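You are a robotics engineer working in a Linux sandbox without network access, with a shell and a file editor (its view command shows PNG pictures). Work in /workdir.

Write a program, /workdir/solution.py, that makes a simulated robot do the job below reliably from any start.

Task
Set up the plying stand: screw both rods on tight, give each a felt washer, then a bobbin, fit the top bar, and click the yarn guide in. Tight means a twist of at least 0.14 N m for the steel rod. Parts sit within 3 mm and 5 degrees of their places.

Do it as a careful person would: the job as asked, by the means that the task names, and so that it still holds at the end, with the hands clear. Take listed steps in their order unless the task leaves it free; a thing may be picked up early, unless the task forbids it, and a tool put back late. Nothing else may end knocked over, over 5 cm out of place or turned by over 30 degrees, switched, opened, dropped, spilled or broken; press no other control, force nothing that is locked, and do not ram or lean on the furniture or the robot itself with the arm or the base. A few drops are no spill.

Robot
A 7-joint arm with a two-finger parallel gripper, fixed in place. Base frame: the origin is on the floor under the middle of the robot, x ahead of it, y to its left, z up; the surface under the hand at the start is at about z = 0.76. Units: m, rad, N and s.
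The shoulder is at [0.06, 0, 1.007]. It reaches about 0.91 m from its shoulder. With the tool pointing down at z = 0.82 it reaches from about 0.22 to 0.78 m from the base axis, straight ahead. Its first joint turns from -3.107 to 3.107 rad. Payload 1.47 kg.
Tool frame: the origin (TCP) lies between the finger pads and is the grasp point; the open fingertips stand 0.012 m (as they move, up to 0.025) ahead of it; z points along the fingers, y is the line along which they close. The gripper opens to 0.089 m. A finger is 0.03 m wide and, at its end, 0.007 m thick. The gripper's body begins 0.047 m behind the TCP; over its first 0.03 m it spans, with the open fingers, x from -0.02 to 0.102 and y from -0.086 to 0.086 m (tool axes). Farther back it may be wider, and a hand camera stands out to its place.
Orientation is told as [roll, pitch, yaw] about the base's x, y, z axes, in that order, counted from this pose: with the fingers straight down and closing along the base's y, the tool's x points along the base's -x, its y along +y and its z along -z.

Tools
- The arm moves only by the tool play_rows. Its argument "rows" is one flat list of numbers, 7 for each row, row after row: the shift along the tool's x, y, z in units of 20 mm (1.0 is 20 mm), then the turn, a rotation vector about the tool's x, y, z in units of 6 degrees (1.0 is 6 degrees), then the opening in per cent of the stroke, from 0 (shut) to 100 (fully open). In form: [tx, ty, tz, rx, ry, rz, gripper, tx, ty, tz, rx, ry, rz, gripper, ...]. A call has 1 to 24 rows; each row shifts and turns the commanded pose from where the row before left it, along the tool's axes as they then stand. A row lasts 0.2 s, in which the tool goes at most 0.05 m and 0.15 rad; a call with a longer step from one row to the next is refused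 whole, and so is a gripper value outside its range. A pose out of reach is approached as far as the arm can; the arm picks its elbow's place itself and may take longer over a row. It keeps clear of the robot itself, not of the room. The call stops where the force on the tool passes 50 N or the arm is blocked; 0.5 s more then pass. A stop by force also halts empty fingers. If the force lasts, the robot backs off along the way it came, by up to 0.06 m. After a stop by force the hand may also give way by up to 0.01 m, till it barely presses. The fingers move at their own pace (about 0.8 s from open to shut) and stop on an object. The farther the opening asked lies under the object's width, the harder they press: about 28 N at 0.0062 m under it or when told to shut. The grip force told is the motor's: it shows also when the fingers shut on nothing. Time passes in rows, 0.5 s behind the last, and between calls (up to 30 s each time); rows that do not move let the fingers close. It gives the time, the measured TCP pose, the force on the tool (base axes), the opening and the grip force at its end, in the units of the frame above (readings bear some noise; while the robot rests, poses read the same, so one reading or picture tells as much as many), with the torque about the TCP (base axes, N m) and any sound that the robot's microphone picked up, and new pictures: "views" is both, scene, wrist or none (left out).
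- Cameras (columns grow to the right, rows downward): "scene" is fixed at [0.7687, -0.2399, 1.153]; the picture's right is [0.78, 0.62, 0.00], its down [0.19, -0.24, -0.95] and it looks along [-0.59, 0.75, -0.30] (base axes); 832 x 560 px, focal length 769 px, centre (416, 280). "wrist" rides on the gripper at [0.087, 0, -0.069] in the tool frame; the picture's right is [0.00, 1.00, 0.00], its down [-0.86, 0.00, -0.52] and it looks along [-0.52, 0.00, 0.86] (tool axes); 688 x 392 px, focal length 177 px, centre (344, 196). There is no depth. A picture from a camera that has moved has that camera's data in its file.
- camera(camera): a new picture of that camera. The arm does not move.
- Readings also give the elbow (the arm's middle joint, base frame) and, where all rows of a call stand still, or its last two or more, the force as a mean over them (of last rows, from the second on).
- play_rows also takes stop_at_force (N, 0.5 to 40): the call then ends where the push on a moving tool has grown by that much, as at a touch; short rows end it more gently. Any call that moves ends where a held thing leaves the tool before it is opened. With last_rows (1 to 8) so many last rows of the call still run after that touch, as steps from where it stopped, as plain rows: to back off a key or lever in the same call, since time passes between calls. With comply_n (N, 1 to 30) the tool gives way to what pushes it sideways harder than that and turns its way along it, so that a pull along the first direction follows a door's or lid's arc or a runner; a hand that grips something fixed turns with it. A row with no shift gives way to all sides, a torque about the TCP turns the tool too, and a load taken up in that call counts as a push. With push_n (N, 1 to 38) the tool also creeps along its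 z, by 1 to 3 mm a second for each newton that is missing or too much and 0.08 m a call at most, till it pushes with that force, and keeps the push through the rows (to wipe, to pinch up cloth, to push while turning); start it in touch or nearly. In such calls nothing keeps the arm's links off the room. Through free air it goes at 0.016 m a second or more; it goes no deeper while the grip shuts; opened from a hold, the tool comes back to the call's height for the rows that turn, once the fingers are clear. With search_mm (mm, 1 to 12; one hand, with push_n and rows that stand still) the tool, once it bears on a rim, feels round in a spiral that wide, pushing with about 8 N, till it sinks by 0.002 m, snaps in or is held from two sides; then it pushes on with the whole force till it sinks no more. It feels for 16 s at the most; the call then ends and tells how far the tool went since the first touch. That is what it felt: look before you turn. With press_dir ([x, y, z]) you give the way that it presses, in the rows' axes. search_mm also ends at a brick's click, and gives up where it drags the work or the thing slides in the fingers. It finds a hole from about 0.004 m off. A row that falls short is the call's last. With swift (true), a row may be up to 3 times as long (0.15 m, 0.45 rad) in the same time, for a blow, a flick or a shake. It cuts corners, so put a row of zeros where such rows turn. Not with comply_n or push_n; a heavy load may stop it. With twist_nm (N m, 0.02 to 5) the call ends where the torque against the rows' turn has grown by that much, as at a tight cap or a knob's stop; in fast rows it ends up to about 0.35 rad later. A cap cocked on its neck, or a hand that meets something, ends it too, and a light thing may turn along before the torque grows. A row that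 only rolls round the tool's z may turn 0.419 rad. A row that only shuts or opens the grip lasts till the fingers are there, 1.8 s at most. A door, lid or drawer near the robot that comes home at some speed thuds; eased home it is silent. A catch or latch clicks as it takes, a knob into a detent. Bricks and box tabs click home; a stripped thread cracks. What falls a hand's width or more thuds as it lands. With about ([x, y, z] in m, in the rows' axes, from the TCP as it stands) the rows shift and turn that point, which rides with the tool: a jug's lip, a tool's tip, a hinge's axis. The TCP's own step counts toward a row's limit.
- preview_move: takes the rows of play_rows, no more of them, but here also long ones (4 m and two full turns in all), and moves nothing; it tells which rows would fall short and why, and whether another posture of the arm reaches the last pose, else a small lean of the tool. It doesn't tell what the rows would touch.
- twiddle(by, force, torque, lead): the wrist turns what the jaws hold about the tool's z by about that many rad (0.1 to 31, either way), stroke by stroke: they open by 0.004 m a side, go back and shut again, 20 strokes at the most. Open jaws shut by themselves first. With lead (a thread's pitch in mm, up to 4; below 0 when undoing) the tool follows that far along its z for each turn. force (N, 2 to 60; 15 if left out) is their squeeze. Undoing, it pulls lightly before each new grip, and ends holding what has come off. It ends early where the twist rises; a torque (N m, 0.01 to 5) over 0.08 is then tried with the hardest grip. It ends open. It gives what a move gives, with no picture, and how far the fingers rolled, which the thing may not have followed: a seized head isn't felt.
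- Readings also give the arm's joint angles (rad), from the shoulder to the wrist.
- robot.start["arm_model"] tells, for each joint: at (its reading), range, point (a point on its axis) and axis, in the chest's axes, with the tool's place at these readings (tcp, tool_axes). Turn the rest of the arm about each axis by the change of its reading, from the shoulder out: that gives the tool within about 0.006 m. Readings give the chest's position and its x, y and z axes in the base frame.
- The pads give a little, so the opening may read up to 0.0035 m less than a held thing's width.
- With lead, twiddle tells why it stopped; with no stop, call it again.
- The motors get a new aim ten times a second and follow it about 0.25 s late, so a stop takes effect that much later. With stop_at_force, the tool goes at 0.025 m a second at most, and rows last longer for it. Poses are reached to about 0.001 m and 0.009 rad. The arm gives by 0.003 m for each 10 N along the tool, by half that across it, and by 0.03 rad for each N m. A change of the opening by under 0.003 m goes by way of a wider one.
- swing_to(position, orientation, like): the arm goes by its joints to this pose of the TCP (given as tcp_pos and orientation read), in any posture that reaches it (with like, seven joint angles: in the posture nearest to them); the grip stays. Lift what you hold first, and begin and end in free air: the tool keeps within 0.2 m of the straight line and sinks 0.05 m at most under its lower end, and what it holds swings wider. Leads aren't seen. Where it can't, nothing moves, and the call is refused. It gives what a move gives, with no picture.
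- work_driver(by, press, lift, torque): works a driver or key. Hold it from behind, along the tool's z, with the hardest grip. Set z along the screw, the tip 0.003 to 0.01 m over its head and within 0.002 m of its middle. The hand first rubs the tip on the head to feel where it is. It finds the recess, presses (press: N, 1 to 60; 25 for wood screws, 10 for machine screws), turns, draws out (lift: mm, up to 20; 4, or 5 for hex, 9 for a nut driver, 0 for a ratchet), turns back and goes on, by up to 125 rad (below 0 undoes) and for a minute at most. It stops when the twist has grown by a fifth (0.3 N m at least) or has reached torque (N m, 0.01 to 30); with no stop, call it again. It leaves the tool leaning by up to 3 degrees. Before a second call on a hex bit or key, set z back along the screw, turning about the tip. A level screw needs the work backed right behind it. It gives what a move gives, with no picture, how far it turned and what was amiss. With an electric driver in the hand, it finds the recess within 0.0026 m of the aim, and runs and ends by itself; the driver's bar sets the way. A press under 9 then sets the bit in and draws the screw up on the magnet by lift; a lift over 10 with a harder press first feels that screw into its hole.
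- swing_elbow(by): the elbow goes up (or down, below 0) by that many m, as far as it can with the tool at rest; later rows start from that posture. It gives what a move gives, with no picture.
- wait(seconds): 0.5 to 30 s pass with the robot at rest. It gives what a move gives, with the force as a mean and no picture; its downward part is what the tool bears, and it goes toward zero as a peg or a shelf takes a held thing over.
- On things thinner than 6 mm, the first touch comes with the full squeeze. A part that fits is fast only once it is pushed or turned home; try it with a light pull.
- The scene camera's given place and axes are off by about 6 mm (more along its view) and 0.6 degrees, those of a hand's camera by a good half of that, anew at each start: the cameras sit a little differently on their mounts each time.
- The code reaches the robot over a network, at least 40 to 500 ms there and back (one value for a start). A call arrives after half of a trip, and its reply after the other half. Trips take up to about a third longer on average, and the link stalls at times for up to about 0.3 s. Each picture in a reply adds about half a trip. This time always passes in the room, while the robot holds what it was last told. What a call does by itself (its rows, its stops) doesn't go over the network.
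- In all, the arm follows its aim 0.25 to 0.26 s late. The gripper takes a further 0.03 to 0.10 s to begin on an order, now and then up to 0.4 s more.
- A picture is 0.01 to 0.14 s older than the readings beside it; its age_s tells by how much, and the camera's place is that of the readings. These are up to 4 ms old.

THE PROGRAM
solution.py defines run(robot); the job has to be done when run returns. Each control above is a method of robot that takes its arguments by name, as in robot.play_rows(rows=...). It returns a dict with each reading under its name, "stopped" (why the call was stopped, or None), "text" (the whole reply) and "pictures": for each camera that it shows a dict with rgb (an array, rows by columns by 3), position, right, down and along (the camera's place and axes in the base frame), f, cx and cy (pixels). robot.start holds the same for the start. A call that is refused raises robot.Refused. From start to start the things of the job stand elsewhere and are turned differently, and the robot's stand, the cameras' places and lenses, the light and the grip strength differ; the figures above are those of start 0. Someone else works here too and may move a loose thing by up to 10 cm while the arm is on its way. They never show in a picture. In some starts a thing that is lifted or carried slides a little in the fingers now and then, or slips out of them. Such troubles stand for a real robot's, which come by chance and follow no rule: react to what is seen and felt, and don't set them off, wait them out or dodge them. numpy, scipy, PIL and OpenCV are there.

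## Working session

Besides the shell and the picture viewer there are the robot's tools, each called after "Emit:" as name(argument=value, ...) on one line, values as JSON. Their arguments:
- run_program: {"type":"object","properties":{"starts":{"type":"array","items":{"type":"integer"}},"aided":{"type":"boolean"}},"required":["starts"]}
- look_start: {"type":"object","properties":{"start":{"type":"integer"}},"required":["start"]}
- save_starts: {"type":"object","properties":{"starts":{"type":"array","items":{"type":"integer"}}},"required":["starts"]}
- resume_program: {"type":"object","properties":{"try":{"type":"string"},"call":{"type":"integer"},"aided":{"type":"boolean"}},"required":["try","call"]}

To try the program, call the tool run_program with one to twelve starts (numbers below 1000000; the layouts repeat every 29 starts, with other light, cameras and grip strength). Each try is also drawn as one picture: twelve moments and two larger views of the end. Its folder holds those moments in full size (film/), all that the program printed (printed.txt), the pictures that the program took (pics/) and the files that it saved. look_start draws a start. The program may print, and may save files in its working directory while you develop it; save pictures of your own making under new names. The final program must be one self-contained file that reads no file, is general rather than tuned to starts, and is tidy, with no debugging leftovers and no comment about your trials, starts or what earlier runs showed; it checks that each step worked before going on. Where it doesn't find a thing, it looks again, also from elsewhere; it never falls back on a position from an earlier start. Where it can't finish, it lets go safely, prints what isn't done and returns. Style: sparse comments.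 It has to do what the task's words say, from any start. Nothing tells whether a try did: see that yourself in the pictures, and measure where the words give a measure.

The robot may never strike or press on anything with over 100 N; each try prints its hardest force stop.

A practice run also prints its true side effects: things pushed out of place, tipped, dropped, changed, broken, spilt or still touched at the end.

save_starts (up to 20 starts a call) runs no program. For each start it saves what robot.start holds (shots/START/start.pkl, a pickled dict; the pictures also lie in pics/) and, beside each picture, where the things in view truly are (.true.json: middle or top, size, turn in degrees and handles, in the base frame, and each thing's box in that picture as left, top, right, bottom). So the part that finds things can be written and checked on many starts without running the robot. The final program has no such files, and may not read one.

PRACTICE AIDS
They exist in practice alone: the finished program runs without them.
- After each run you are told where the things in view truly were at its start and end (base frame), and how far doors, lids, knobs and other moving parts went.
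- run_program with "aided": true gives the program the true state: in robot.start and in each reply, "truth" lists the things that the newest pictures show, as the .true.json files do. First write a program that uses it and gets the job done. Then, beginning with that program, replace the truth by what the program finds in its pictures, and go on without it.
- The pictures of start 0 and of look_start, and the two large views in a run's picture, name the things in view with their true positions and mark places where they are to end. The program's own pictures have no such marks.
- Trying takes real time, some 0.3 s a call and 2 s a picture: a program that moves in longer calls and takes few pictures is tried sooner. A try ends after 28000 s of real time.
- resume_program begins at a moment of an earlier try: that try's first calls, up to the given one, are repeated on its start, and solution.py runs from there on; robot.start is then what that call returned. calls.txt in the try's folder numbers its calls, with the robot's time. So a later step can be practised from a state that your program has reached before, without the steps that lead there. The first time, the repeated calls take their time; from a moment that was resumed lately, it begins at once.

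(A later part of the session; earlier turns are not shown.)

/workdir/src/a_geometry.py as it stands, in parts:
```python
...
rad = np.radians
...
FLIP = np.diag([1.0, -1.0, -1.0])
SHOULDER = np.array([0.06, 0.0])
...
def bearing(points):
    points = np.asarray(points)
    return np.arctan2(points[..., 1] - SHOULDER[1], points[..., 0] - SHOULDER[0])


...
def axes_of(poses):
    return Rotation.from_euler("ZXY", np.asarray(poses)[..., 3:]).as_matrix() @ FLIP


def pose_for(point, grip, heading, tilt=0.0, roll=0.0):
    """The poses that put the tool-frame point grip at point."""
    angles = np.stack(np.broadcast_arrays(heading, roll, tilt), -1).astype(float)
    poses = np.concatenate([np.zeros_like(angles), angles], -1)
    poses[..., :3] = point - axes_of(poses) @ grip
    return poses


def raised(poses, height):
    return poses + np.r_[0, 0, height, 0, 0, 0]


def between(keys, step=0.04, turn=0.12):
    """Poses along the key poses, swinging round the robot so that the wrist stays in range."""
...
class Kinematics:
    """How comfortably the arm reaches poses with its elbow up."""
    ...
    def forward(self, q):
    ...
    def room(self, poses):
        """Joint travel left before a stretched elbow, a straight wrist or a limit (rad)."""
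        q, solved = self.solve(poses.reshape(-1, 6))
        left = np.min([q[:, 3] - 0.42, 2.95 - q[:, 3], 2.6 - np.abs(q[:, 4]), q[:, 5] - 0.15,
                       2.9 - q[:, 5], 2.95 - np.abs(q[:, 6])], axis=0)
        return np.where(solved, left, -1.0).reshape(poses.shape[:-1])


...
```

```bash
cd /workdir; python3 - <<'EOF'
import pickle,numpy as np,sys
sys.path[:0]=['src']
from a_geometry import *
L=pickle.load(open('/workdir/runs/007_start0/log.pkl','rb'))
K=Kinematics(pickle.load(open('shots/0/start.pkl','rb')))
for i,d in enumerate(L):
    if 'joint angles' in d and 16<i<31:
        p,R,J=K.forward(np.array([d['joint angles']]))
        print(i,d['tcp_pos'],d['orientation'],d['joint angles'],((p[0]-d['tcp_pos'])*1000).round(1))
EOF
cut -c1-250 runs/006*/printed.txt | grep -v "^      " | sed -n 1,60p | cut -c1-330
```

```text
17 [0.293, 0.4208, 1.0004] [-0.003, -0.005, -1.789] [0.632, 0.024, 0.438, 1.918, -0.009, 1.208, -0.281] [-0.5  0.   0. ]
18 [0.2606, 0.4475, 1.0003] [0.0, -0.002, 0.613] [0.628, 0.056, 0.534, 1.888, -0.031, 1.204, -2.581] [0.4 0.1 0.2]
19 [0.2571, 0.4485, 0.9267] [0.0, -0.002, 0.609] [0.639, 0.124, 0.538, 2.033, -0.075, 1.004, -2.538] [-0.8 -0.  -0.2]
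20 [0.2602, 0.4474, 0.9264] [0.0, -0.002, 0.609] [0.635, 0.126, 0.534, 2.032, -0.077, 1.002, -2.545] [ 0.2  0.1 -0.3]
21 [0.2608, 0.4471, 0.9264] [0.0, -0.002, 0.609] [0.634, 0.124, 0.534, 2.033, -0.075, 1.002, -2.546] [-0.3  0.   0.1]
22 [0.2589, 0.4479, 0.9253] [0.007, -0.002, 1.66] [0.887, 0.115, 0.272, 2.032, -0.028, 1.0, 2.655] [0.2 0.2 0.1]
23 [0.2589, 0.448, 0.9254] [0.005, -0.002, 1.658] [0.888, 0.115, 0.272, 2.032, -0.03, 1.0, 2.658] [ 0.   0.2 -0. ]
24 [0.2629, 0.4465, 0.9248] [0.001, 0.0, 0.609] [0.55, 0.134, 0.616, 2.033, -0.089, 0.998, -2.541] [0.2 0.5 0.6]
25 [0.2619, 0.4476, 0.9249] [0.003, 0.0, 0.607] [0.552, 0.136, 0.616, 2.033, -0.089, 0.997, -2.538] [ 0.3 -0.1 -0.2]
26 [0.259, 0.4491, 0.9238] [0.005, -0.004, 1.66] [0.845, 0.12, 0.316, 2.032, -0.037, 0.995, 2.662] [ 0.6 -0.2  0.3]
27 [0.2589, 0.4492, 0.9238] [0.003, -0.004, 1.658] [0.846, 0.12, 0.316, 2.032, -0.038, 0.995, 2.665] [ 0.4 -0.1  0.3]
28 [0.2627, 0.4459, 0.9233] [0.0, 0.002, 0.613] [0.496, 0.143, 0.675, 2.033, -0.105, 1.0, -2.532] [-0.2  0.8  0.7]
29 [0.2616, 0.4476, 0.9231] [0.002, 0.002, 0.611] [0.497, 0.145, 0.675, 2.033, -0.105, 0.998, -2.527] [ 0.5 -0.3  0.3]
30 [0.2591, 0.4466, 0.9221] [0.004, 0.0, 1.995] [0.801, 0.119, 0.361, 2.04, -0.047, 0.993, 2.334] [0.3 0.  0.2]
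1 travel t 2.9 [0.5777, 0.4006, 0.9907] [0.002, 0.003, -1.079] F [-0.4, 0.6, 0.3] [-0.04, 0.0, 0.02] gap 0.0309 0.1 q7 -1.494 None []
2 fine t 3.9 [0.5768, 0.3972, 0.9902] [-0.005, 0.0, -1.088] F [0.9, -0.8, -0.2] [0.0, -0.01, 0.0] gap 0.0309 0.1 q7 -1.489 None []
3 fine t 4.9 [0.5768, 0.397, 0.9893] [0.005, -0.007, -1.079] F [1.0, -0.1, 0.1] [0.02, 0.0, -0.02] gap 0.0309 0.1 q7 -1.494 None []
4 fine t 5.9 [0.5763, 0.3974, 0.9906] [0.003, 0.002, -1.078] F [-0.2, -0.5, 0.2] [0.02, -0.02, 0.0] gap 0.0309 0.1 q7 -1.497 None []
5 fine t 6.9 [0.5772, 0.3983, 0.9894] [-0.005, 0.0, -1.087] F [0.9, -0.9, -0.3] [0.03, 0.01, -0.02] gap 0.0309 0.0 q7 -1.487 None []
7 go t 8.7 [0.5781, 0.3976, 0.9157] [-0.005, 0.0, -1.087] F [-0.6, -0.2, 0.8] [0.06, -0.01, 0.0] gap 0.0309 0.1 q7 -1.497 None []
8 fine t 9.8 [0.5768, 0.3981, 0.9149] [0.002, 0.002, -1.082] F [0.0, -0.2, 0.0] [0.02, 0.0, 0.02] gap 0.0309 0.2 q7 -1.501 None []
9 grip t 11.2 [0.5768, 0.3988, 0.9142] [0.0, 0.002, -1.082] F [-1.1, -0.8, 0.3] [0.02, -0.03, -0.01] gap 0.0097 27.6 q7 -1.501 None ['mean force: [0.12, 0.08, -0.04]']
10 go t 13.2 [0.5763, 0.3981, 0.9437] [0.0, 0.002, -1.082] F [0.1, 0.0, -1.2] [0.03, 0.04, 0.01] gap 0.0097 28.1 q7 -1.494 None []
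11 wait t 15.0 [0.5763, 0.3981, 0.9435] [0.0, 0.002, -1.082] F [-0.3, 0.2, -1.1] [0.01, -0.02, -0.01] gap 0.0097 28.3 q7 -1.492 None ['mean force: [0.13, -0.04, -1.49]']
12 go t 16.6 [0.5774, 0.3969, 1.0591] [0.002, 0.004, -1.082] F [-0.1, 0.7, -2.1] [-0.05, -0.03, 0.01] gap 0.0097 28.2 q7 -1.449 None []
13 travel t 20.4 [0.2629, 0.4505, 1.0594] [-0.003, 0.005, 0.604] F [-0.4, 0.6, -1.3] [0.01, -0.01, 0.0] gap 0.0097 27.7 q7 -2.59 None []
14 go t 21.9 [0.2618, 0.4525, 0.9433] [-0.001, 0.005, 0.602] F [0.1, -0.6, -0.6] [0.02, 0.02, 0.0] gap 0.0097 27.8 q7 -2.576 None []
15 fine t 22.9 [0.264, 0.4501, 0.9428] [-0.002, -0.005, 0.611] F [-1.6, -0.7, -0.9] [-0.01, 0.01, 0.05] gap 0.0097 27.3 q7 -2.588 None []
16 fine t 24.0 [0.2632, 0.4514, 0.9427] [-0.002, -0.005, 0.611] F [-0.1, -0.7, -1.5] [0.02, 0.03, 0.02] gap 0.0097 27.9 q7 -2.585 None []
17 fine t 25.0 [0.2637, 0.4502, 0.9412] [-0.002, 0.004, 0.602] F [0.7, 0.3, -1.1] [-0.04, 0.0, 0.0] gap 0.0097 28.1 q7 -2.581 None []
18 fine t 26.0 [0.2629, 0.4508, 0.9419] [0.007, 0.005, 0.602] F [-0.1, 0.0, -1.1] [0.02, -0.04, -0.01] gap 0.0097 28.4 q7 -2.588 None []
21 go t 28.6 [0.2632, 0.4507, 0.9374] [0.007, 0.004, 0.602] F [-0.3, -0.4, -0.1] [0.0, -0.06, 0.02] gap 0.0097 27.6 q7 -2.587 stopped in row 4: the force on the tool changed by as much as was asked; the commanded pose now lies on the row's line, as f
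22 search t 46.3 [0.2594, 0.4464, 0.9353] [0.007, -0.012, 0.604] F [2.2, 7.4, 5.1] [0.07, -0.13, 0.05] gap 0.0099 27.7 q7 -2.58 None ['mean force: [0.22, 0.09, 6.39]', 'the tool went since the first touch: [-0.0039, -0.0048, -0.0022]']
23 twiddle t 65.4 [0.2605, 0.4464, 0.9338] [-0.005, -0.018, -2.527] F [0.2, 0.4, 0.5] [-0.02, -0.04, 0.0] gap 0.0159 0.1 q7 0.543 None ['mean force: [-0.33, 0.23, -0.04]', 'fingers rolled: 6.283', 'strokes: 3']
25 twiddle t 93.8 [0.2606, 0.4481, 0.9322] [0.002, -0.019, -2.534] F [0.3, 0.1, -0.7] [-0.02, 0.01, -0.01] gap 0.0159 0.1 q7 0.571 None ['mean force: [-0.03, 0.24, -0.09]', 'fingers rolled: 6.283', 'strokes: 4']
27 twiddle t 122.3 [0.2598, 0.4476, 0.9312] [0.003, -0.023, -2.529] F [0.2, 0.4, 0.5] [-0.01, -0.04, -0.01] gap 0.0159 0.2 q7 0.574 None ['mean force: [-0.06, -0.16, 0.19]', 'fingers rolled: 6.283', 'strokes: 4']
29 twiddle t 150.6 [0.2604, 0.448, 0.9308] [0.016, -0.028, -2.534] F [-0.5, 0.6, 0.8] [0.02, 0.01, -0.01] gap 0.0159 0.0 q7 0.597 None ['mean force: [0.14, -0.11, -0.24]', 'fingers rolled: 6.283', 'strokes: 4']
31 grip t 152.4 [0.2604, 0.4479, 0.9308] [0.016, -0.028, -2.534] F [-0.6, -0.1, -1.0] [-0.01, 0.0, 0.0] gap 0.0311 0.2 q7 0.597 None ['mean force: [-0.13, 0.09, -0.08]']
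32 go t 153.6 [0.2634, 0.4483, 0.9981] [0.016, -0.026, -2.536] F [-0.2, 0.8, 0.8] [0.01, 0.06, -0.01] gap 0.0311 0.0 q7 0.571 None []
33 travel t 157.0 [0.6048, 0.3445, 0.9893] [0.004, 0.006, -1.08] F [-0.1, 0.2, 0.4] [-0.02, 0.01, 0.03] gap 0.0311 0.1 q7 -1.386 None []
34 fine t 158.1 [0.6051, 0.3444, 0.9885] [0.004, 0.006, -1.08] F [-0.1, 0.4, -0.1] [-0.01, -0.01, 0.0] gap 0.0311 0.0 q7 -1.386 None []
35 fine t 159.1 [0.6055, 0.3459, 0.9894] [-0.003, -0.005, -1.081] F [1.2, 1.1, 0.4] [-0.02, 0.0, 0.0] gap 0.0311 0.1 q7 -1.382 None []
36 fine t 160.2 [0.6046, 0.3453, 0.9909] [-0.003, -0.005, -1.081] F [0.6, 0.3, -0.9] [-0.02, -0.02, -0.01] gap 0.0311 0.0 q7 -1.382 None []
38 go t 162.1 [0.6034, 0.3465, 0.9143] [-0.002, -0.005, -1.088] F [0.1, 0.0, -0.8] [0.02, 0.02, -0.03] gap 0.0311 0.0 q7 -1.353 None []
39 fine t 163.1 [0.6059, 0.345, 0.9151] [0.0, 0.005, -1.079] F [0.1, 0.0, -0.3] [0.01, -0.02, -0.01] gap 0.0311 0.1 q7 -1.37 None []
40 fine t 164.1 [0.6059, 0.3451, 0.9162] [-0.001, 0.003, -1.079] F [0.0, 0.4, -0.7] [0.0, 0.02, 0.0] gap 0.0311 0.0 q7 -1.37 None []
41 fine t 165.1 [0.6049, 0.3444, 0.9152] [0.0, -0.005, -1.087] F [0.0, 0.3, 0.5] [0.0, -0.02, -0.01] gap 0.0311 0.0 q7 -1.356 None []
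42 fine t 166.1 [0.6051, 0.3442, 0.9151] [0.0, 0.002, -1.08] F [1.0, -1.0, -0.7] [0.0, 0.0, -0.03] gap 0.0311 0.0 q7 -1.367 None []
43 grip t 167.6 [0.6048, 0.3447, 0.9152] [0.0, 0.0, -1.08] F [-0.7, 0.5, -0.5] [0.03, -0.05, 0.0] gap 0.0094 28.2 q7 -1.365 None ['mean force: [0.02, 0.08, 0.01]']
44 go t 169.5 [0.6048, 0.3447, 0.9447] [0.0, 0.002, -1.08] F [0.8, 0.2, -1.4] [-0.01, -0.04, 0.02] gap 0.0094 27.7 q7 -1.374 None []
45 wait t 171.3 [0.6049, 0.3445, 0.9444] [0.0, 0.0, -1.08] F [0.7, 0.1, -1.9] [-0.02, 0.0, -0.01] gap 0.0094 27.9 q7 -1.374 None ['mean force: [-0.09, 0.22, -1.35]']
46 go t 173.1 [0.6055, 0.3447, 1.0606] [-0.001, 0.0, -1.08] F [-0.5, -0.1, -2.2] [-0.02, -0.01, 0.01] gap 0.0094 27.7 q7 -1.412 None []
47 travel t 176.6 [0.3392, 0.3873, 1.06] [0.002, -0.002, 0.4] F [1.0, -0.1, -0.6] [-0.03, 0.0, 0.01] gap 0.0094 28.0 q7 -2.602 None []
48 go t 177.9 [0.3411, 0.3858, 0.9415] [0.004, -0.003, 0.4] F [0.6, 1.0, 0.0] [0.02, 0.0, -0.01] gap 0.0094 27.6 q7 -2.566 None []
49 fine t 179.0 [0.3396, 0.3854, 0.9416] [0.002, -0.002, 0.408] F [0.3, 0.1, -1.6] [0.02, 0.02, -0.01] gap 0.0094 27.8 q7 -2.573 None []
50 fine t 180.1 [0.3393, 0.3875, 0.9425] [-0.007, 0.004, 0.401] F [-0.4, 1.5, -1.5] [0.0, 0.0, 0.03] gap 0.0094 27.6 q7 -2.553 None []
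51 fine t 181.1 [0.3394, 0.3865, 0.9416] [0.003, -0.002, 0.4] F [0.4, -1.4, -1.1] [0.03, 0.01, 0.03] gap 0.0094 28.2 q7 -2.566 None []
54 go t 184.2 [0.3391, 0.3878, 0.9352] [0.001, -0.001, 0.401] F [0.6, -0.3, 0.0] [0.01, -0.05, 0.0] gap 0.0094 27.9 q7 -2.555 stopped in row 7: the force on the tool changed by as much as was asked; the commanded pose now lies on the row's line, as f
55 search t 201.9 [0.3391, 0.3886, 0.9342] [0.005, -0.007, 0.41] F [-0.1, 0.0, 4.6] [-0.07, -0.04, -0.02] gap 0.0099 27.7 q7 -2.564 None ['mean force: [0.21, -0.22, 6.53]', 'the tool went since the first touch: [-0.0001, 0.0002, -0.0011]']
56 roll t 204.2 [0.339, 0.387, 0.934] [0.001, 0.001, -0.857] F [-0.1, -1.1, 2.2] [-0.11, 0.0, 0.0] gap 0.0099 27.6 q7 -1.302 None []
57 roll t 206.4 [0.3377, 0.3846, 0.932] [0.0, -0.009, -2.114] F [-3.4, -6.8, 3.5] [-0.08, 0.1, 0.02] gap 0.0099 27.6 q7 -0.049 None []
58 roll t 208.6 [0.3382, 0.3842, 0.9318] [0.007, -0.007, 2.911] F [-2.9, -7.8, 3.3] [-0.05, 0.12, 0.03] gap 0.0099 28.0 q7 1.203 None []
59 roll t 210.8 [0.338, 0.3842, 0.9318] [0.007, 0.009, 1.661] F [-1.8, -7.6, 2.6] [-0.08, 0.06, 0.04] gap 0.0099 28.1 q7 2.452 None []
60 twiddle t 258.4 [0.3371, 0.3838, 0.93] [-0.002, 0.016, 2.227] F [0.0, -0.8, 0.4] [0.01, -0.01, 0.02] gap 0.016 0.1 q7 1.901 None ['mean force: [-0.13, -0.13, -0.04]', 'fingers rolled: 12.008', 'strokes: 5']
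62 twiddle t 306.3 [0.3366, 0.3842, 0.927] [0.009, 0.009, 2.791] F [-0.6, 0.3, 0.0] [0.0, -0.02, 0.02] gap 0.016 0.1 q7 1.335 None ['mean force: [-0.14, -0.06, 0.19]', 'fingers rolled: 12.008', 'strokes: 5']
64 grip t 308.0 [0.3365, 0.3842, 0.927] [0.009, 0.009, 2.791] F [-0.6, 0.6, 0.8] [0.01, -0.03, 0.05] gap 0.0312 0.0 q7 1.335 None ['mean force: [-0.16, -0.11, -0.23]']
65 go t 309.2 [0.3384, 0.387, 1.0005] [0.009, 0.009, 2.789] F [0.4, 0.5, -0.7] [-0.02, 0.03, 0.01] gap 0.0312 0.0 q7 1.311 None []
```

```bash
cd /workdir; cat > dev/m2.py <<'EOF'

import pickle, time
class Arm:
    def __init__(self, robot):
        self.robot, self.opening, self.log = robot, 100.0, []
        self.read(robot.start)
    def read(self, reply, tag=''):
        self.reply = reply
        self.axes = Rotation.from_euler("xyz", reply["orientation"]).as_matrix() @ np.diag([-1.0, 1, -1])
        self.pose = np.r_[reply["tcp_pos"], Rotation.from_matrix(self.axes @ FLIP).as_euler("ZXY")]
        self.log.append(dict(reply, tag=tag, pose=self.pose, pictures={}))
    def play(self, path, tag='', **options):
        axes = axes_of(path); back = axes[:-1].transpose(0, 2, 1)
        shift = np.einsum("nij,nj->ni", back, np.diff(path[:, :3], axis=0)) / 0.02
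        turn = Rotation.from_matrix(back @ axes[1:]).as_rotvec() / rad(6)
        rows = np.column_stack([shift, turn, np.full(len(shift), self.opening)])
        for i in range(0, len(rows), 24):
            self.read(self.robot.play_rows(rows=rows[i:i + 24].ravel().tolist(), **options), tag)
            if self.reply['stopped'] or 'out of reach' in self.reply['text']: print(tag, self.reply['text'].split('\n')[-1]); break
    def snap(self, tag, cam='wrist'):
        d = self.robot.camera(camera=cam); p = dict(d['pictures'][cam]); p['png'] = cv2.imencode('.png', p.pop('rgb'))[1]
        self.log.append(dict(tag=tag, pose=self.pose, truth=d.get('truth'), picture=p, gap=self.reply['finger_gap'])); return d
def run(robot):
    a = Arm(robot); K = Kinematics(robot.start); t0 = time.time()
    try:
        T = robot.start['truth']; get = lambda n: [t for t in T if t['name'] == n]
        b0 = np.mean([bearing(t['centre']) for t in get('felt washer')[:1]+get('plying bobbin')])
        for db in (-22, 0, 22) if bearing(a.pose) < b0 else (22, 0, -22):
            b = b0+rad(db)
            a.play(between([a.pose, [SHOULDER[0]+.47*np.cos(b), .47*np.sin(b), 1.10, b, 0, rad(-20)]]))
            T = a.snap('survey')['truth']+T
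        base = np.array(get('plying stand base')[0]['centre']); board = np.mean([t['centre'] for t in get('felt washer')[:2]], 0)
        for name, P, offs in (('base', base, (-130, 0, 130)), ('board', board, (90, -90))):
            for o in offs:
                for dr in np.arange(0, .2, .02):
                    b = bearing(P); Q = np.r_[P[:2]-dr*np.array([np.cos(b), np.sin(b)]), 1.07]
                    p = pose_for(Q, np.array([.07, 0, -.069]), b+rad(o), rad(-10))
                    if K.room(p[None])[0] > .25: break
                a.play(between([a.pose, p])); a.snap(name)
        home = np.array([SHOULDER[0]+.55*np.cos(b0), .55*np.sin(b0), 1.02, b0+1, 0, 0])
        a.play(between([a.pose, home]))
        rng = np.random.default_rng(1); mode = int(a.log[0]['tcp_pos'][0]*1e4) % 3
        for i in range(40):
            d = np.r_[rng.normal(size=2)*.0008, 0, 0, 0, 0]
            if mode == 0: a.play(np.array([a.pose, a.pose+d]), 'step')
            if mode == 1: a.play(np.array([a.pose, raised(a.pose+d, .008), raised(a.pose+d, .008), raised(a.pose+d, .004), a.pose+d]), 'dip')
            if mode == 2:
                g = home+d; o = Rotation.from_matrix(axes_of(g) @ np.diag([-1.0, 1, -1])).as_euler('xyz')
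                a.read(robot.swing_to(position=g[:3].tolist(), orientation=o.tolist(), like=a.reply['joint angles']), 'swing'); a.log[-1]['goal'] = g
            a.log[-1]['d'] = d
        print('mode', mode, 'wall', time.time()-t0)
    finally:
        pickle.dump(a.log, open('log.pkl', 'wb'))
EOF
cat src/a_geometry.py dev/m2.py > solution.py
```

```text
(no output)
```

Emit:
run_program(starts=[0,1,3,4,6,11,15,19,21,25,26,28], aided=true)

```text
start 0: the program ran to its end; ended at 81 s after 58 calls; force stops 0; side effects: none; picture: runs/011_start0/film.png
truly, at the start (base frame, m): plying stand base middle [0.309, 0.428, 0.779], turned 140.0 degrees; felt washer middle [0.522, 0.374, 0.789], turned -62.0 degrees; plying bobbin middle [0.373, 0.239, 0.81], turned -178.0 degrees; felt washer middle [0.554, 0.313, 0.789], turned -62.0 degrees; plying bobbin middle [0.486, 0.592, 0.81], turned -112.0 degrees; top bar middle [0.225, 0.605, 0.767], turned -135.0 degrees; steel rod middle [0.577, 0.398, 0.856], turned -62.0 degrees; steel rod middle [0.605, 0.345, 0.856], turned -62.0 degrees; yarn guide middle [0.485, 0.315, 0.81], turned -62.0 degrees; parts board middle [0.538, 0.343, 0.775], turned -62.0 degrees
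truly, at the end (base frame, m): plying stand base middle [0.309, 0.428, 0.779], turned 140.0 degrees; felt washer middle [0.522, 0.374, 0.789], turned -62.0 degrees; plying bobbin middle [0.373, 0.239, 0.81], turned -178.0 degrees; felt washer middle [0.554, 0.313, 0.789], turned -62.0 degrees; plying bobbin middle [0.486, 0.592, 0.81], turned -112.0 degrees; top bar middle [0.225, 0.605, 0.767], turned -135.0 degrees; steel rod middle [0.577, 0.398, 0.856], turned -62.0 degrees; steel rod middle [0.605, 0.345, 0.856], turned -62.0 degrees; yarn guide middle [0.485, 0.315, 0.81], turned -62.0 degrees; parts board middle [0.538, 0.343, 0.775], turned -62.0 degrees; ball winder crank middle [0.728, 0.347, 0.823], turned to 0.0 degrees (shut 0.0, open 360.0); ball winder core middle [0.473, 0.714, 0.807], turned -45.0 degrees; ball winder chuck middle [0.783, 0.504, 0.811], turned to 0.0 degrees (shut 0.0, open 360.0); ball winder core middle [0.572, 0.7, 0.807], turned -45.0 degrees
truly, parts that move: ball winder crank turns from 0 (shut) to 360 (open) degrees: 0 at the start, 0 to 0 on the way, 0 at the end; ball winder chuck turns from 0 (shut) to 360 (open) degrees: 0 at the start, 0 to 0 on the way, 0 at the end; ball winder guide arm turns from 0 (shut) to 75 (open) degrees: 0 at the start, 0 to 0 on the way, 0 at the end
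mode 2 wall 71.23115301132202

start 1: the program ran to its end; ended at 75 s after 59 calls; force stops 0; side effects: none; picture: runs/011_start1/film.png
truly, at the start (base frame, m): plying stand base middle [0.352, 0.305, 0.779], turned 126.0 degrees; felt washer middle [0.519, 0.227, 0.789], turned -50.0 degrees; plying bobbin middle [0.483, 0.403, 0.81], turned -9.0 degrees; felt washer middle [0.564, 0.174, 0.789], turned -50.0 degrees; plying bobbin middle [0.27, 0.464, 0.81], turned -12.0 degrees; top bar middle [0.367, 0.572, 0.767], turned 125.0 degrees; steel rod middle [0.568, 0.262, 0.856], turned -50.0 degrees; steel rod middle [0.607, 0.217, 0.856], turned -50.0 degrees; yarn guide middle [0.496, 0.162, 0.81], turned -50.0 degrees; parts board middle [0.542, 0.2, 0.775], turned -50.0 degrees; ball winder crank middle [0.693, 0.311, 0.823], turned to 0.0 degrees (shut 0.0, open 360.0)
truly, at the end (base frame, m): plying stand base middle [0.352, 0.305, 0.779], turned 126.0 degrees; felt washer middle [0.519, 0.227, 0.789], turned -50.0 degrees; plying bobbin middle [0.483, 0.403, 0.81], turned -9.0 degrees; felt washer middle [0.564, 0.174, 0.789], turned -50.0 degrees; plying bobbin middle [0.27, 0.464, 0.81], turned -12.0 degrees; top bar middle [0.367, 0.572, 0.767], turned 125.0 degrees; steel rod middle [0.568, 0.262, 0.856], turned -50.0 degrees; steel rod middle [0.607, 0.217, 0.856], turned -50.0 degrees; yarn guide middle [0.496, 0.162, 0.81], turned -50.0 degrees; ball winder crank middle [0.693, 0.311, 0.823], turned to 0.0 degrees (shut 0.0, open 360.0); parts board middle [0.542, 0.2, 0.775], turned -50.0 degrees; ball winder core middle [0.537, 0.665, 0.807], turned -45.0 degrees; ball winder core middle [0.438, 0.679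, 0.807], turned -45.0 degrees; ball winder chuck middle [0.748, 0.468, 0.811], turned to 0.0 degrees (shut 0.0, open 360.0); ball winder guide arm middle [0.849, 0.41, 0.868], turned to 0.0 degrees (shut 0.0, open 75.0)
truly, parts that move: ball winder crank turns from 0 (shut) to 360 (open) degrees: 0 at the start, 0 to 0 on the way, 0 at the end; ball winder chuck turns from 0 (shut) to 360 (open) degrees: 0 at the start, 0 to 0 on the way, 0 at the end; ball winder guide arm turns from 0 (shut) to 75 (open) degrees: 0 at the start, 0 to 0 on the way, 0 at the end
mode 2 wall 68.49658870697021

start 3: the program ran to its end; ended at 72 s after 59 calls; force stops 0; side effects: none; picture: runs/011_start3/film.png
truly, at the start (base frame, m): plying stand base middle [0.489, 0.523, 0.779], turned 58.0 degrees; felt washer middle [0.542, 0.38, 0.789], turned -39.0 degrees; plying bobbin middle [0.194, 0.586, 0.81], turned -77.0 degrees; felt washer middle [0.595, 0.337, 0.789], turned -39.0 degrees; plying bobbin middle [0.301, 0.52, 0.81], turned 160.0 degrees; top bar middle [0.226, 0.804, 0.767], turned 56.0 degrees; steel rod middle [0.583, 0.424, 0.856], turned -39.0 degrees; steel rod middle [0.629, 0.386, 0.856], turned -39.0 degrees; yarn guide middle [0.53, 0.312, 0.81], turned -39.0 degrees; parts board middle [0.568, 0.359, 0.775], turned -39.0 degrees
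truly, at the end (base frame, m): plying stand base middle [0.489, 0.523, 0.779], turned 58.0 degrees; felt washer middle [0.542, 0.38, 0.789], turned -39.0 degrees; plying bobbin middle [0.194, 0.586, 0.81], turned -77.0 degrees; felt washer middle [0.595, 0.337, 0.789], turned -39.0 degrees; plying bobbin middle [0.301, 0.52, 0.81], turned 160.0 degrees; top bar middle [0.226, 0.804, 0.767], turned 56.0 degrees; steel rod middle [0.583, 0.424, 0.856], turned -39.0 degrees; steel rod middle [0.629, 0.386, 0.856], turned -39.0 degrees; yarn guide middle [0.53, 0.312, 0.81], turned -39.0 degrees; parts board middle [0.568, 0.359, 0.775], turned -39.0 degrees; ball winder crank middle [0.728, 0.488, 0.823], turned to 0.0 degrees (shut 0.0, open 360.0)
truly, parts that move: ball winder crank turns from 0 (shut) to 360 (open) degrees: 0 at the start, 0 to 0 on the way, 0 at the end; ball winder chuck turns from 0 (shut) to 360 (open) degrees: 0 at the start, 0 to 0 on the way, 0 at the end; ball winder guide arm turns from 0 (shut) to 75 (open) degrees: 0 at the start, 0 to 0 on the way, 0 at the end
mode 0 wall 73.96538639068604

start 4: the program ran to its end; ended at 75 s after 59 calls; force stops 0; side effects: none; picture: runs/011_start4/film.png
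truly, at the start (base frame, m): plying stand base middle [0.435, 0.301, 0.779], turned 175.0 degrees; felt washer middle [0.597, 0.218, 0.789], turned -44.0 degrees; plying bobbin middle [0.334, 0.429, 0.81], turned 137.0 degrees; felt washer middle [0.647, 0.171, 0.789], turned -44.0 degrees; plying bobbin middle [0.469, 0.534, 0.81], turned -127.0 degrees; top bar middle [0.233, 0.589, 0.767], turned -149.0 degrees; steel rod middle [0.642, 0.259, 0.856], turned -44.0 degrees; steel rod middle [0.685, 0.217, 0.856], turned -44.0 degrees; yarn guide middle [0.58, 0.151, 0.81], turned -44.0 degrees; ball winder core middle [0.509, 0.679, 0.807], turned -45.0 degrees
truly, at the end (base frame, m): plying stand base middle [0.435, 0.301, 0.779], turned 175.0 degrees; felt washer middle [0.597, 0.218, 0.789], turned -44.0 degrees; plying bobbin middle [0.334, 0.429, 0.81], turned 137.0 degrees; felt washer middle [0.647, 0.171, 0.789], turned -44.0 degrees; plying bobbin middle [0.469, 0.534, 0.81], turned -127.0 degrees; top bar middle [0.233, 0.589, 0.767], turned -149.0 degrees; steel rod middle [0.642, 0.259, 0.856], turned -44.0 degrees; steel rod middle [0.685, 0.217, 0.856], turned -44.0 degrees; yarn guide middle [0.58, 0.151, 0.81], turned -44.0 degrees; parts board middle [0.622, 0.195, 0.775], turned -44.0 degrees; ball winder crank middle [0.763, 0.311, 0.823], turned to 0.0 degrees (shut 0.0, open 360.0); ball winder core middle [0.509, 0.679, 0.807], turned -45.0 degrees; ball winder core middle [0.608, 0.665, 0.807], turned -45.0 degrees; ball winder chuck middle [0.819, 0.468, 0.811], turned to 0.0 degrees (shut 0.0, open 360.0)
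truly, parts that move: ball winder crank turns from 0 (shut) to 360 (open) degrees: 0 at the start, 0 to 0 on the way, 0 at the end; ball winder chuck turns from 0 (shut) to 360 (open) degrees: 0 at the start, 0 to 0 on the way, 0 at the end; ball winder guide arm turns from 0 (shut) to 75 (open) degrees: 0 at the start, 0 to 0 on the way, 0 at the end
mode 0 wall 75.78590083122253

start 6: the program ran to its end; ended at 102 s after 59 calls; force stops 0; side effects: none; picture: runs/011_start6/film.png
truly, at the start (base frame, m): plying stand base middle [0.504, 0.504, 0.779], turned 130.0 degrees; felt washer middle [0.612, 0.345, 0.789], turned -29.0 degrees; plying bobbin middle [0.394, 0.405, 0.81], turned -134.0 degrees; felt washer middle [0.672, 0.311, 0.789], turned -29.0 degrees; plying bobbin middle [0.325, 0.646, 0.81], turned 95.0 degrees; top bar middle [0.286, 0.518, 0.767], turned 135.0 degrees; steel rod middle [0.645, 0.395, 0.856], turned -29.0 degrees; steel rod middle [0.698, 0.365, 0.856], turned -29.0 degrees; yarn guide middle [0.613, 0.275, 0.81], turned -29.0 degrees
truly, at the end (base frame, m): plying stand base middle [0.504, 0.504, 0.779], turned 130.0 degrees; felt washer middle [0.612, 0.345, 0.789], turned -29.0 degrees; plying bobbin middle [0.394, 0.405, 0.81], turned -134.0 degrees; felt washer middle [0.672, 0.311, 0.789], turned -29.0 degrees; plying bobbin middle [0.325, 0.646, 0.81], turned 95.0 degrees; top bar middle [0.286, 0.518, 0.767], turned 135.0 degrees; steel rod middle [0.645, 0.395, 0.856], turned -29.0 degrees; steel rod middle [0.698, 0.365, 0.856], turned -29.0 degrees; yarn guide middle [0.613, 0.275, 0.81], turned -29.0 degrees; parts board middle [0.642, 0.328, 0.775], turned -29.0 degrees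; ball winder crank middle [0.763, 0.382, 0.823], turned to 0.0 degrees (shut 0.0, open 360.0); ball winder core middle [0.509, 0.75, 0.807], turned -45.0 degrees; ball winder core middle [0.608, 0.736, 0.807], turned -45.0 degrees
truly, parts that move: ball winder crank turns from 0 (shut) to 360 (open) degrees: 0 at the start, 0 to 0 on the way, 0 at the end; ball winder chuck turns from 0 (shut) to 360 (open) degrees: 0 at the start, 0 to 0 on the way, 0 at the end; ball winder guide arm turns from 0 (shut) to 75 (open) degrees: 0 at the start, 0 to 0 on the way, 0 at the end
mode 1 wall 94.00154972076416

start 11: the program ran to its end; ended at 77 s after 59 calls; force stops 0; side effects: none; picture: runs/011_start11/film.png
truly, at the start (base frame, m): plying stand base middle [0.55, 0.472, 0.779], turned -44.0 degrees; felt washer middle [0.677, 0.305, 0.789], turned -43.0 degrees; plying bobbin middle [0.37, 0.514, 0.81], turned 127.0 degrees; felt washer middle [0.727, 0.258, 0.789], turned -43.0 degrees; plying bobbin middle [0.416, 0.605, 0.81], turned 105.0 degrees; top bar middle [0.425, 0.359, 0.767], turned -162.0 degrees; steel rod middle [0.721, 0.346, 0.856], turned -43.0 degrees; steel rod middle [0.765, 0.305, 0.856], turned -43.0 degrees; yarn guide middle [0.661, 0.238, 0.81], turned -43.0 degrees; parts board middle [0.702, 0.282, 0.775], turned -43.0 degrees
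truly, at the end (base frame, m): plying stand base middle [0.55, 0.472, 0.779], turned -44.0 degrees; felt washer middle [0.677, 0.305, 0.789], turned -43.0 degrees; plying bobbin middle [0.37, 0.514, 0.81], turned 127.0 degrees; felt washer middle [0.727, 0.258, 0.789], turned -43.0 degrees; plying bobbin middle [0.416, 0.605, 0.81], turned 105.0 degrees; top bar middle [0.425, 0.359, 0.767], turned -162.0 degrees; steel rod middle [0.721, 0.346, 0.856], turned -43.0 degrees; steel rod middle [0.765, 0.305, 0.856], turned -43.0 degrees; yarn guide middle [0.661, 0.238, 0.81], turned -43.0 degrees; ball winder core middle [0.544, 0.714, 0.807], turned -45.0 degrees; parts board middle [0.702, 0.282, 0.775], turned -43.0 degrees; ball winder core middle [0.643, 0.7, 0.807], turned -45.0 degrees; ball winder crank middle [0.799, 0.347, 0.823], turned to 0.0 degrees (shut 0.0, open 360.0)
truly, parts that move: ball winder crank turns from 0 (shut) to 360 (open) degrees: 0 at the start, 0 to 0 on the way, 0 at the end; ball winder chuck turns from 0 (shut) to 360 (open) degrees: 0 at the start, 0 to 0 on the way, 0 at the end; ball winder guide arm turns from 0 (shut) to 75 (open) degrees: 0 at the start, 0 to 0 on the way, 0 at the end
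mode 2 wall 76.88941740989685

start 15: the program ran to its end; ended at 70 s after 59 calls; force stops 0; side effects: none; picture: runs/011_start15/film.png
truly, at the start (base frame, m): plying stand base middle [0.492, 0.474, 0.779], turned -47.0 degrees; felt washer middle [0.558, 0.304, 0.789], turned -63.0 degrees; plying bobbin middle [0.314, 0.565, 0.81], turned 14.0 degrees; felt washer middle [0.59, 0.243, 0.789], turned -63.0 degrees; plying bobbin middle [0.244, 0.659, 0.81], turned 44.0 degrees; top bar middle [0.391, 0.66, 0.767], turned 157.0 degrees; steel rod middle [0.613, 0.327, 0.856], turned -63.0 degrees; steel rod middle [0.641, 0.274, 0.856], turned -63.0 degrees; yarn guide middle [0.52, 0.246, 0.81], turned -63.0 degrees; parts board middle [0.574, 0.273, 0.775], turned -63.0 degrees
truly, at the end (base frame, m): plying stand base middle [0.492, 0.474, 0.779], turned -47.0 degrees; felt washer middle [0.558, 0.304, 0.789], turned -63.0 degrees; plying bobbin middle [0.314, 0.565, 0.81], turned 14.0 degrees; felt washer middle [0.59, 0.243, 0.789], turned -63.0 degrees; plying bobbin middle [0.244, 0.659, 0.81], turned 44.0 degrees; top bar middle [0.391, 0.66, 0.767], turned 157.0 degrees; steel rod middle [0.613, 0.327, 0.856], turned -63.0 degrees; steel rod middle [0.641, 0.274, 0.856], turned -63.0 degrees; yarn guide middle [0.52, 0.246, 0.81], turned -63.0 degrees; parts board middle [0.574, 0.273, 0.775], turned -63.0 degrees; ball winder core middle [0.509, 0.75, 0.807], turned -45.0 degrees; ball winder core middle [0.608, 0.736, 0.807], turned -45.0 degrees
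truly, parts that move: ball winder crank turns from 0 (shut) to 360 (open) degrees: 0 at the start, 0 to 0 on the way, 0 at the end; ball winder chuck turns from 0 (shut) to 360 (open) degrees: 0 at the start, 0 to 0 on the way, 0 at the end; ball winder guide arm turns from 0 (shut) to 75 (open) degrees: 0 at the start, 0 to 0 on the way, 0 at the end
mode 0 wall 66.93216013908386

start 19: the program ran to its end; ended at 111 s after 59 calls; force stops 0; side effects: none; picture: runs/011_start19/film.png
truly, at the start (base frame, m): plying stand base middle [0.454, 0.496, 0.779], turned 105.0 degrees; felt washer middle [0.544, 0.257, 0.789], turned -53.0 degrees; plying bobbin middle [0.359, 0.318, 0.81], turned -3.0 degrees; felt washer middle [0.585, 0.202, 0.789], turned -53.0 degrees; plying bobbin middle [0.254, 0.42, 0.81], turned 81.0 degrees; top bar middle [0.313, 0.642, 0.767], turned -39.0 degrees; steel rod middle [0.594, 0.289, 0.856], turned -53.0 degrees; steel rod middle [0.63, 0.241, 0.856], turned -53.0 degrees; yarn guide middle [0.516, 0.193, 0.81], turned -53.0 degrees
truly, at the end (base frame, m): plying stand base middle [0.454, 0.496, 0.779], turned 105.0 degrees; felt washer middle [0.544, 0.257, 0.789], turned -53.0 degrees; plying bobbin middle [0.359, 0.318, 0.81], turned -3.0 degrees; felt washer middle [0.585, 0.202, 0.789], turned -53.0 degrees; plying bobbin middle [0.254, 0.42, 0.81], turned 81.0 degrees; top bar middle [0.313, 0.642, 0.767], turned -39.0 degrees; steel rod middle [0.594, 0.289, 0.856], turned -53.0 degrees; steel rod middle [0.63, 0.241, 0.856], turned -53.0 degrees; yarn guide middle [0.516, 0.193, 0.81], turned -53.0 degrees; parts board middle [0.564, 0.229, 0.775], turned -53.0 degrees;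 ball winder crank middle [0.728, 0.346, 0.823], turned to 0.0 degrees (shut 0.0, open 360.0); ball winder core middle [0.474, 0.714, 0.807], turned -45.0 degrees; ball winder core middle [0.573, 0.7, 0.807], turned -45.0 degrees; ball winder chuck middle [0.783, 0.503, 0.811], turned to 0.0 degrees (shut 0.0, open 360.0)
truly, parts that move: ball winder crank turns from 0 (shut) to 360 (open) degrees: 0 at the start, 0 to 0 on the way, 0 at the end; ball winder chuck turns from 0 (shut) to 360 (open) degrees: 0 at the start, 0 to 0 on the way, 0 at the end; ball winder guide arm turns from 0 (shut) to 75 (open) degrees: 0 at the start, 0 to 0 on the way, 0 at the end
mode 1 wall 89.78308391571045

start 21: the program ran to its end; ended at 100 s after 59 calls; force stops 0; side effects: none; picture: runs/011_start21/film.png
truly, at the start (base frame, m): plying stand base middle [0.613, 0.384, 0.779], turned -123.0 degrees; felt washer middle [0.695, 0.258, 0.789], turned -47.0 degrees; plying bobbin middle [0.405, 0.41, 0.81], turned -166.0 degrees; felt washer middle [0.742, 0.207, 0.789], turned -47.0 degrees; plying bobbin middle [0.48, 0.494, 0.81], turned -74.0 degrees; top bar middle [0.26, 0.569, 0.767], turned -47.0 degrees; steel rod middle [0.742, 0.295, 0.856], turned -47.0 degrees; steel rod middle [0.783, 0.252, 0.856], turned -47.0 degrees; yarn guide middle [0.675, 0.192, 0.81], turned -47.0 degrees; parts board middle [0.718, 0.233, 0.775], turned -47.0 degrees
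truly, at the end (base frame, m): plying stand base middle [0.613, 0.384, 0.779], turned -123.0 degrees; felt washer middle [0.695, 0.258, 0.789], turned -47.0 degrees; plying bobbin middle [0.405, 0.41, 0.81], turned -166.0 degrees; felt washer middle [0.742, 0.207, 0.789], turned -47.0 degrees; plying bobbin middle [0.48, 0.494, 0.81], turned -74.0 degrees; top bar middle [0.26, 0.569, 0.767], turned -47.0 degrees; steel rod middle [0.742, 0.295, 0.856], turned -47.0 degrees; steel rod middle [0.783, 0.252, 0.856], turned -47.0 degrees; yarn guide middle [0.675, 0.192, 0.81], turned -47.0 degrees; parts board middle [0.718, 0.233, 0.775], turned -47.0 degrees; ball winder crank middle [0.869, 0.347, 0.823], turned to 0.0 degrees (shut 0.0, open 360.0); ball winder core middle [0.615, 0.714, 0.807], turned -45.0 degrees
truly, parts that move: ball winder crank turns from 0 (shut) to 360 (open) degrees: 0 at the start, 0 to 0 on the way, 0 at the end; ball winder chuck turns from 0 (shut) to 360 (open) degrees: 0 at the start, 0 to 0 on the way, 0 at the end; ball winder guide arm turns from 0 (shut) to 75 (open) degrees: 0 at the start, 0 to 0 on the way, 0 at the end
mode 1 wall 94.03828549385071

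start 25: the program ran to its end; ended at 118 s after 59 calls; force stops 0; side effects: none; picture: runs/011_start25/film.png
truly, at the start (base frame, m): plying stand base middle [0.444, 0.401, 0.779], turned 38.0 degrees; felt washer middle [0.542, 0.346, 0.789], turned -44.0 degrees; plying bobbin middle [0.502, 0.577, 0.81], turned 145.0 degrees; felt washer middle [0.591, 0.298, 0.789], turned -44.0 degrees; plying bobbin middle [0.327, 0.525, 0.81], turned -54.0 degrees; top bar middle [0.206, 0.749, 0.767], turned -127.0 degrees; steel rod middle [0.586, 0.386, 0.856], turned -44.0 degrees; steel rod middle [0.63, 0.345, 0.856], turned -44.0 degrees; yarn guide middle [0.525, 0.278, 0.81], turned -44.0 degrees; parts board middle [0.566, 0.322, 0.775], turned -44.0 degrees
truly, at the end (base frame, m): plying stand base middle [0.444, 0.401, 0.779], turned 38.0 degrees; felt washer middle [0.542, 0.346, 0.789], turned -44.0 degrees; plying bobbin middle [0.502, 0.577, 0.81], turned 145.0 degrees; felt washer middle [0.591, 0.298, 0.789], turned -44.0 degrees; plying bobbin middle [0.327, 0.525, 0.81], turned -54.0 degrees; top bar middle [0.206, 0.749, 0.767], turned -127.0 degrees; steel rod middle [0.586, 0.386, 0.856], turned -44.0 degrees; steel rod middle [0.63, 0.345, 0.856], turned -44.0 degrees; yarn guide middle [0.525, 0.278, 0.81], turned -44.0 degrees; parts board middle [0.566, 0.322, 0.775], turned -44.0 degrees; ball winder crank middle [0.728, 0.417, 0.823], turned to 0.0 degrees (shut 0.0, open 360.0); ball winder core middle [0.473, 0.785, 0.807], turned -45.0 degrees; ball winder core middle [0.572, 0.771, 0.807], turned -45.0 degrees
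truly, parts that move: ball winder crank turns from 0 (shut) to 360 (open) degrees: 0 at the start, 0 to 0 on the way, 0 at the end; ball winder chuck turns from 0 (shut) to 360 (open) degrees: 0 at the start, 0 to 0 on the way, 0 at the end; ball winder guide arm turns from 0 (shut) to 75 (open) degrees: 0 at the start, 0 to 0 on the way, 0 at the end
mode 1 wall 105.88890480995178

start 26: the program ran to its end; ended at 85 s after 59 calls; force stops 0; side effects: none; picture: runs/011_start26/film.png
truly, at the start (base frame, m): plying stand base middle [0.563, 0.486, 0.779], turned 132.0 degrees; felt washer middle [0.51, 0.289, 0.789], turned -39.0 degrees; plying bobbin middle [0.41, 0.398, 0.81], turned 88.0 degrees; felt washer middle [0.563, 0.245, 0.789], turned -39.0 degrees; plying bobbin middle [0.384, 0.548, 0.81], turned -34.0 degrees; top bar middle [0.222, 0.616, 0.767], turned -134.0 degrees; steel rod middle [0.551, 0.332, 0.856], turned -39.0 degrees; steel rod middle [0.598, 0.295, 0.856], turned -39.0 degrees; yarn guide middle [0.499, 0.22, 0.81], turned -39.0 degrees; parts board middle [0.537, 0.267, 0.775], turned -39.0 degrees; ball winder crank middle [0.764, 0.382, 0.823], turned to 0.0 degrees (shut 0.0, open 360.0)
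truly, at the end (base frame, m): plying stand base middle [0.563, 0.486, 0.779], turned 132.0 degrees; felt washer middle [0.51, 0.289, 0.789], turned -39.0 degrees; plying bobbin middle [0.41, 0.398, 0.81], turned 88.0 degrees; felt washer middle [0.563, 0.245, 0.789], turned -39.0 degrees; plying bobbin middle [0.384, 0.548, 0.81], turned -34.0 degrees; top bar middle [0.222, 0.616, 0.767], turned -134.0 degrees; steel rod middle [0.551, 0.332, 0.856], turned -39.0 degrees; steel rod middle [0.598, 0.295, 0.856], turned -39.0 degrees; yarn guide middle [0.499, 0.22, 0.81], turned -39.0 degrees; parts board middle [0.537, 0.267, 0.775], turned -39.0 degrees; ball winder crank middle [0.764, 0.382, 0.823], turned to 0.0 degrees (shut 0.0, open 360.0); ball winder core middle [0.509, 0.75, 0.807], turned -45.0 degrees; ball winder core middle [0.608, 0.735, 0.807], turned -45.0 degrees
truly, parts that move: ball winder crank turns from 0 (shut) to 360 (open) degrees: 0 at the start, 0 to 0 on the way, 0 at the end; ball winder chuck turns from 0 (shut) to 360 (open) degrees: 0 at the start, 0 to 0 on the way, 0 at the end; ball winder guide arm turns from 0 (shut) to 75 (open) degrees: 0 at the start, 0 to 0 on the way, 0 at the end
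mode 2 wall 81.30844116210938

start 28: the program ran to its end; ended at 81 s after 59 calls; force stops 0; side effects: none; picture: runs/011_start28/film.png
truly, at the start (base frame, m): plying stand base middle [0.425, 0.417, 0.779], turned -126.0 degrees; felt washer middle [0.523, 0.346, 0.789], turned -42.0 degrees; plying bobbin middle [0.263, 0.59, 0.81], turned -79.0 degrees; felt washer middle [0.574, 0.3, 0.789], turned -42.0 degrees; plying bobbin middle [0.398, 0.61, 0.81], turned -15.0 degrees; top bar middle [0.136, 0.631, 0.767], turned 30.0 degrees; steel rod middle [0.567, 0.388, 0.856], turned -42.0 degrees; steel rod middle [0.611, 0.348, 0.856], turned -42.0 degrees; yarn guide middle [0.508, 0.279, 0.81], turned -42.0 degrees
truly, at the end (base frame, m): plying stand base middle [0.425, 0.417, 0.779], turned -126.0 degrees; felt washer middle [0.523, 0.346, 0.789], turned -42.0 degrees; plying bobbin middle [0.263, 0.59, 0.81], turned -79.0 degrees; felt washer middle [0.574, 0.3, 0.789], turned -42.0 degrees; plying bobbin middle [0.398, 0.61, 0.81], turned -15.0 degrees; top bar middle [0.136, 0.631, 0.767], turned 30.0 degrees; steel rod middle [0.567, 0.388, 0.856], turned -42.0 degrees; steel rod middle [0.611, 0.348, 0.856], turned -42.0 degrees; yarn guide middle [0.508, 0.279, 0.81], turned -42.0 degrees; parts board middle [0.549, 0.323, 0.775], turned -42.0 degrees; ball winder core middle [0.438, 0.75, 0.807], turned -45.0 degrees; ball winder crank middle [0.693, 0.382, 0.823], turned to 0.0 degrees (shut 0.0, open 360.0); ball winder core middle [0.537, 0.736, 0.807], turned -45.0 degrees; ball winder chuck middle [0.748, 0.539, 0.811], turned to 0.0 degrees (shut 0.0, open 360.0)
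truly, parts that move: ball winder crank turns from 0 (shut) to 360 (open) degrees: 0 at the start, 0 to 0 on the way, 0 at the end; ball winder chuck turns from 0 (shut) to 360 (open) degrees: 0 at the start, 0 to 0 on the way, 0 at the end; ball winder guide arm turns from 0 (shut) to 75 (open) degrees: 0 at the start, 0 to 0 on the way, 0 at the end
mode 0 wall 81.99796104431152
```

```bash
ls -la --time-style=full-iso /workdir/runs | tail -14
```

```text
drwxr-xr-x  4 agent agent 4096 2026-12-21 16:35:37.117785214 +0000 009_start0
drwxr-xr-x  4 agent agent 4096 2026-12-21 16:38:34.313789576 +0000 010_start0
drwxr-xr-x  4 agent agent 4096 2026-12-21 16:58:30.649819031 +0000 011_start0
drwxr-xr-x  4 agent agent 4096 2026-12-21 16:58:30.221819021 +0000 011_start1
drwxr-xr-x  4 agent agent 4096 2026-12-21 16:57:39.637817775 +0000 011_start11
drwxr-xr-x  4 agent agent 4096 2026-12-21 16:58:21.821818814 +0000 011_start15
drwxr-xr-x  4 agent agent 4096 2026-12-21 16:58:51.181819537 +0000 011_start19
drwxr-xr-x  4 agent agent 4096 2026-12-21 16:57:56.577818192 +0000 011_start21
drwxr-xr-x  4 agent agent 4096 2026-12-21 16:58:08.457818485 +0000 011_start25
drwxr-xr-x  4 agent agent 4096 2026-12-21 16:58:09.033818499 +0000 011_start26
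drwxr-xr-x  4 agent agent 4096 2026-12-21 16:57:43.849817879 +0000 011_start28
drwxr-xr-x  4 agent agent 4096 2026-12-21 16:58:01.693818318 +0000 011_start3
drwxr-xr-x  4 agent agent 4096 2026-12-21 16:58:00.305818284 +0000 011_start4
drwxr-xr-x  4 agent agent 4096 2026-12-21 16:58:20.693818786 +0000 011_start6
```

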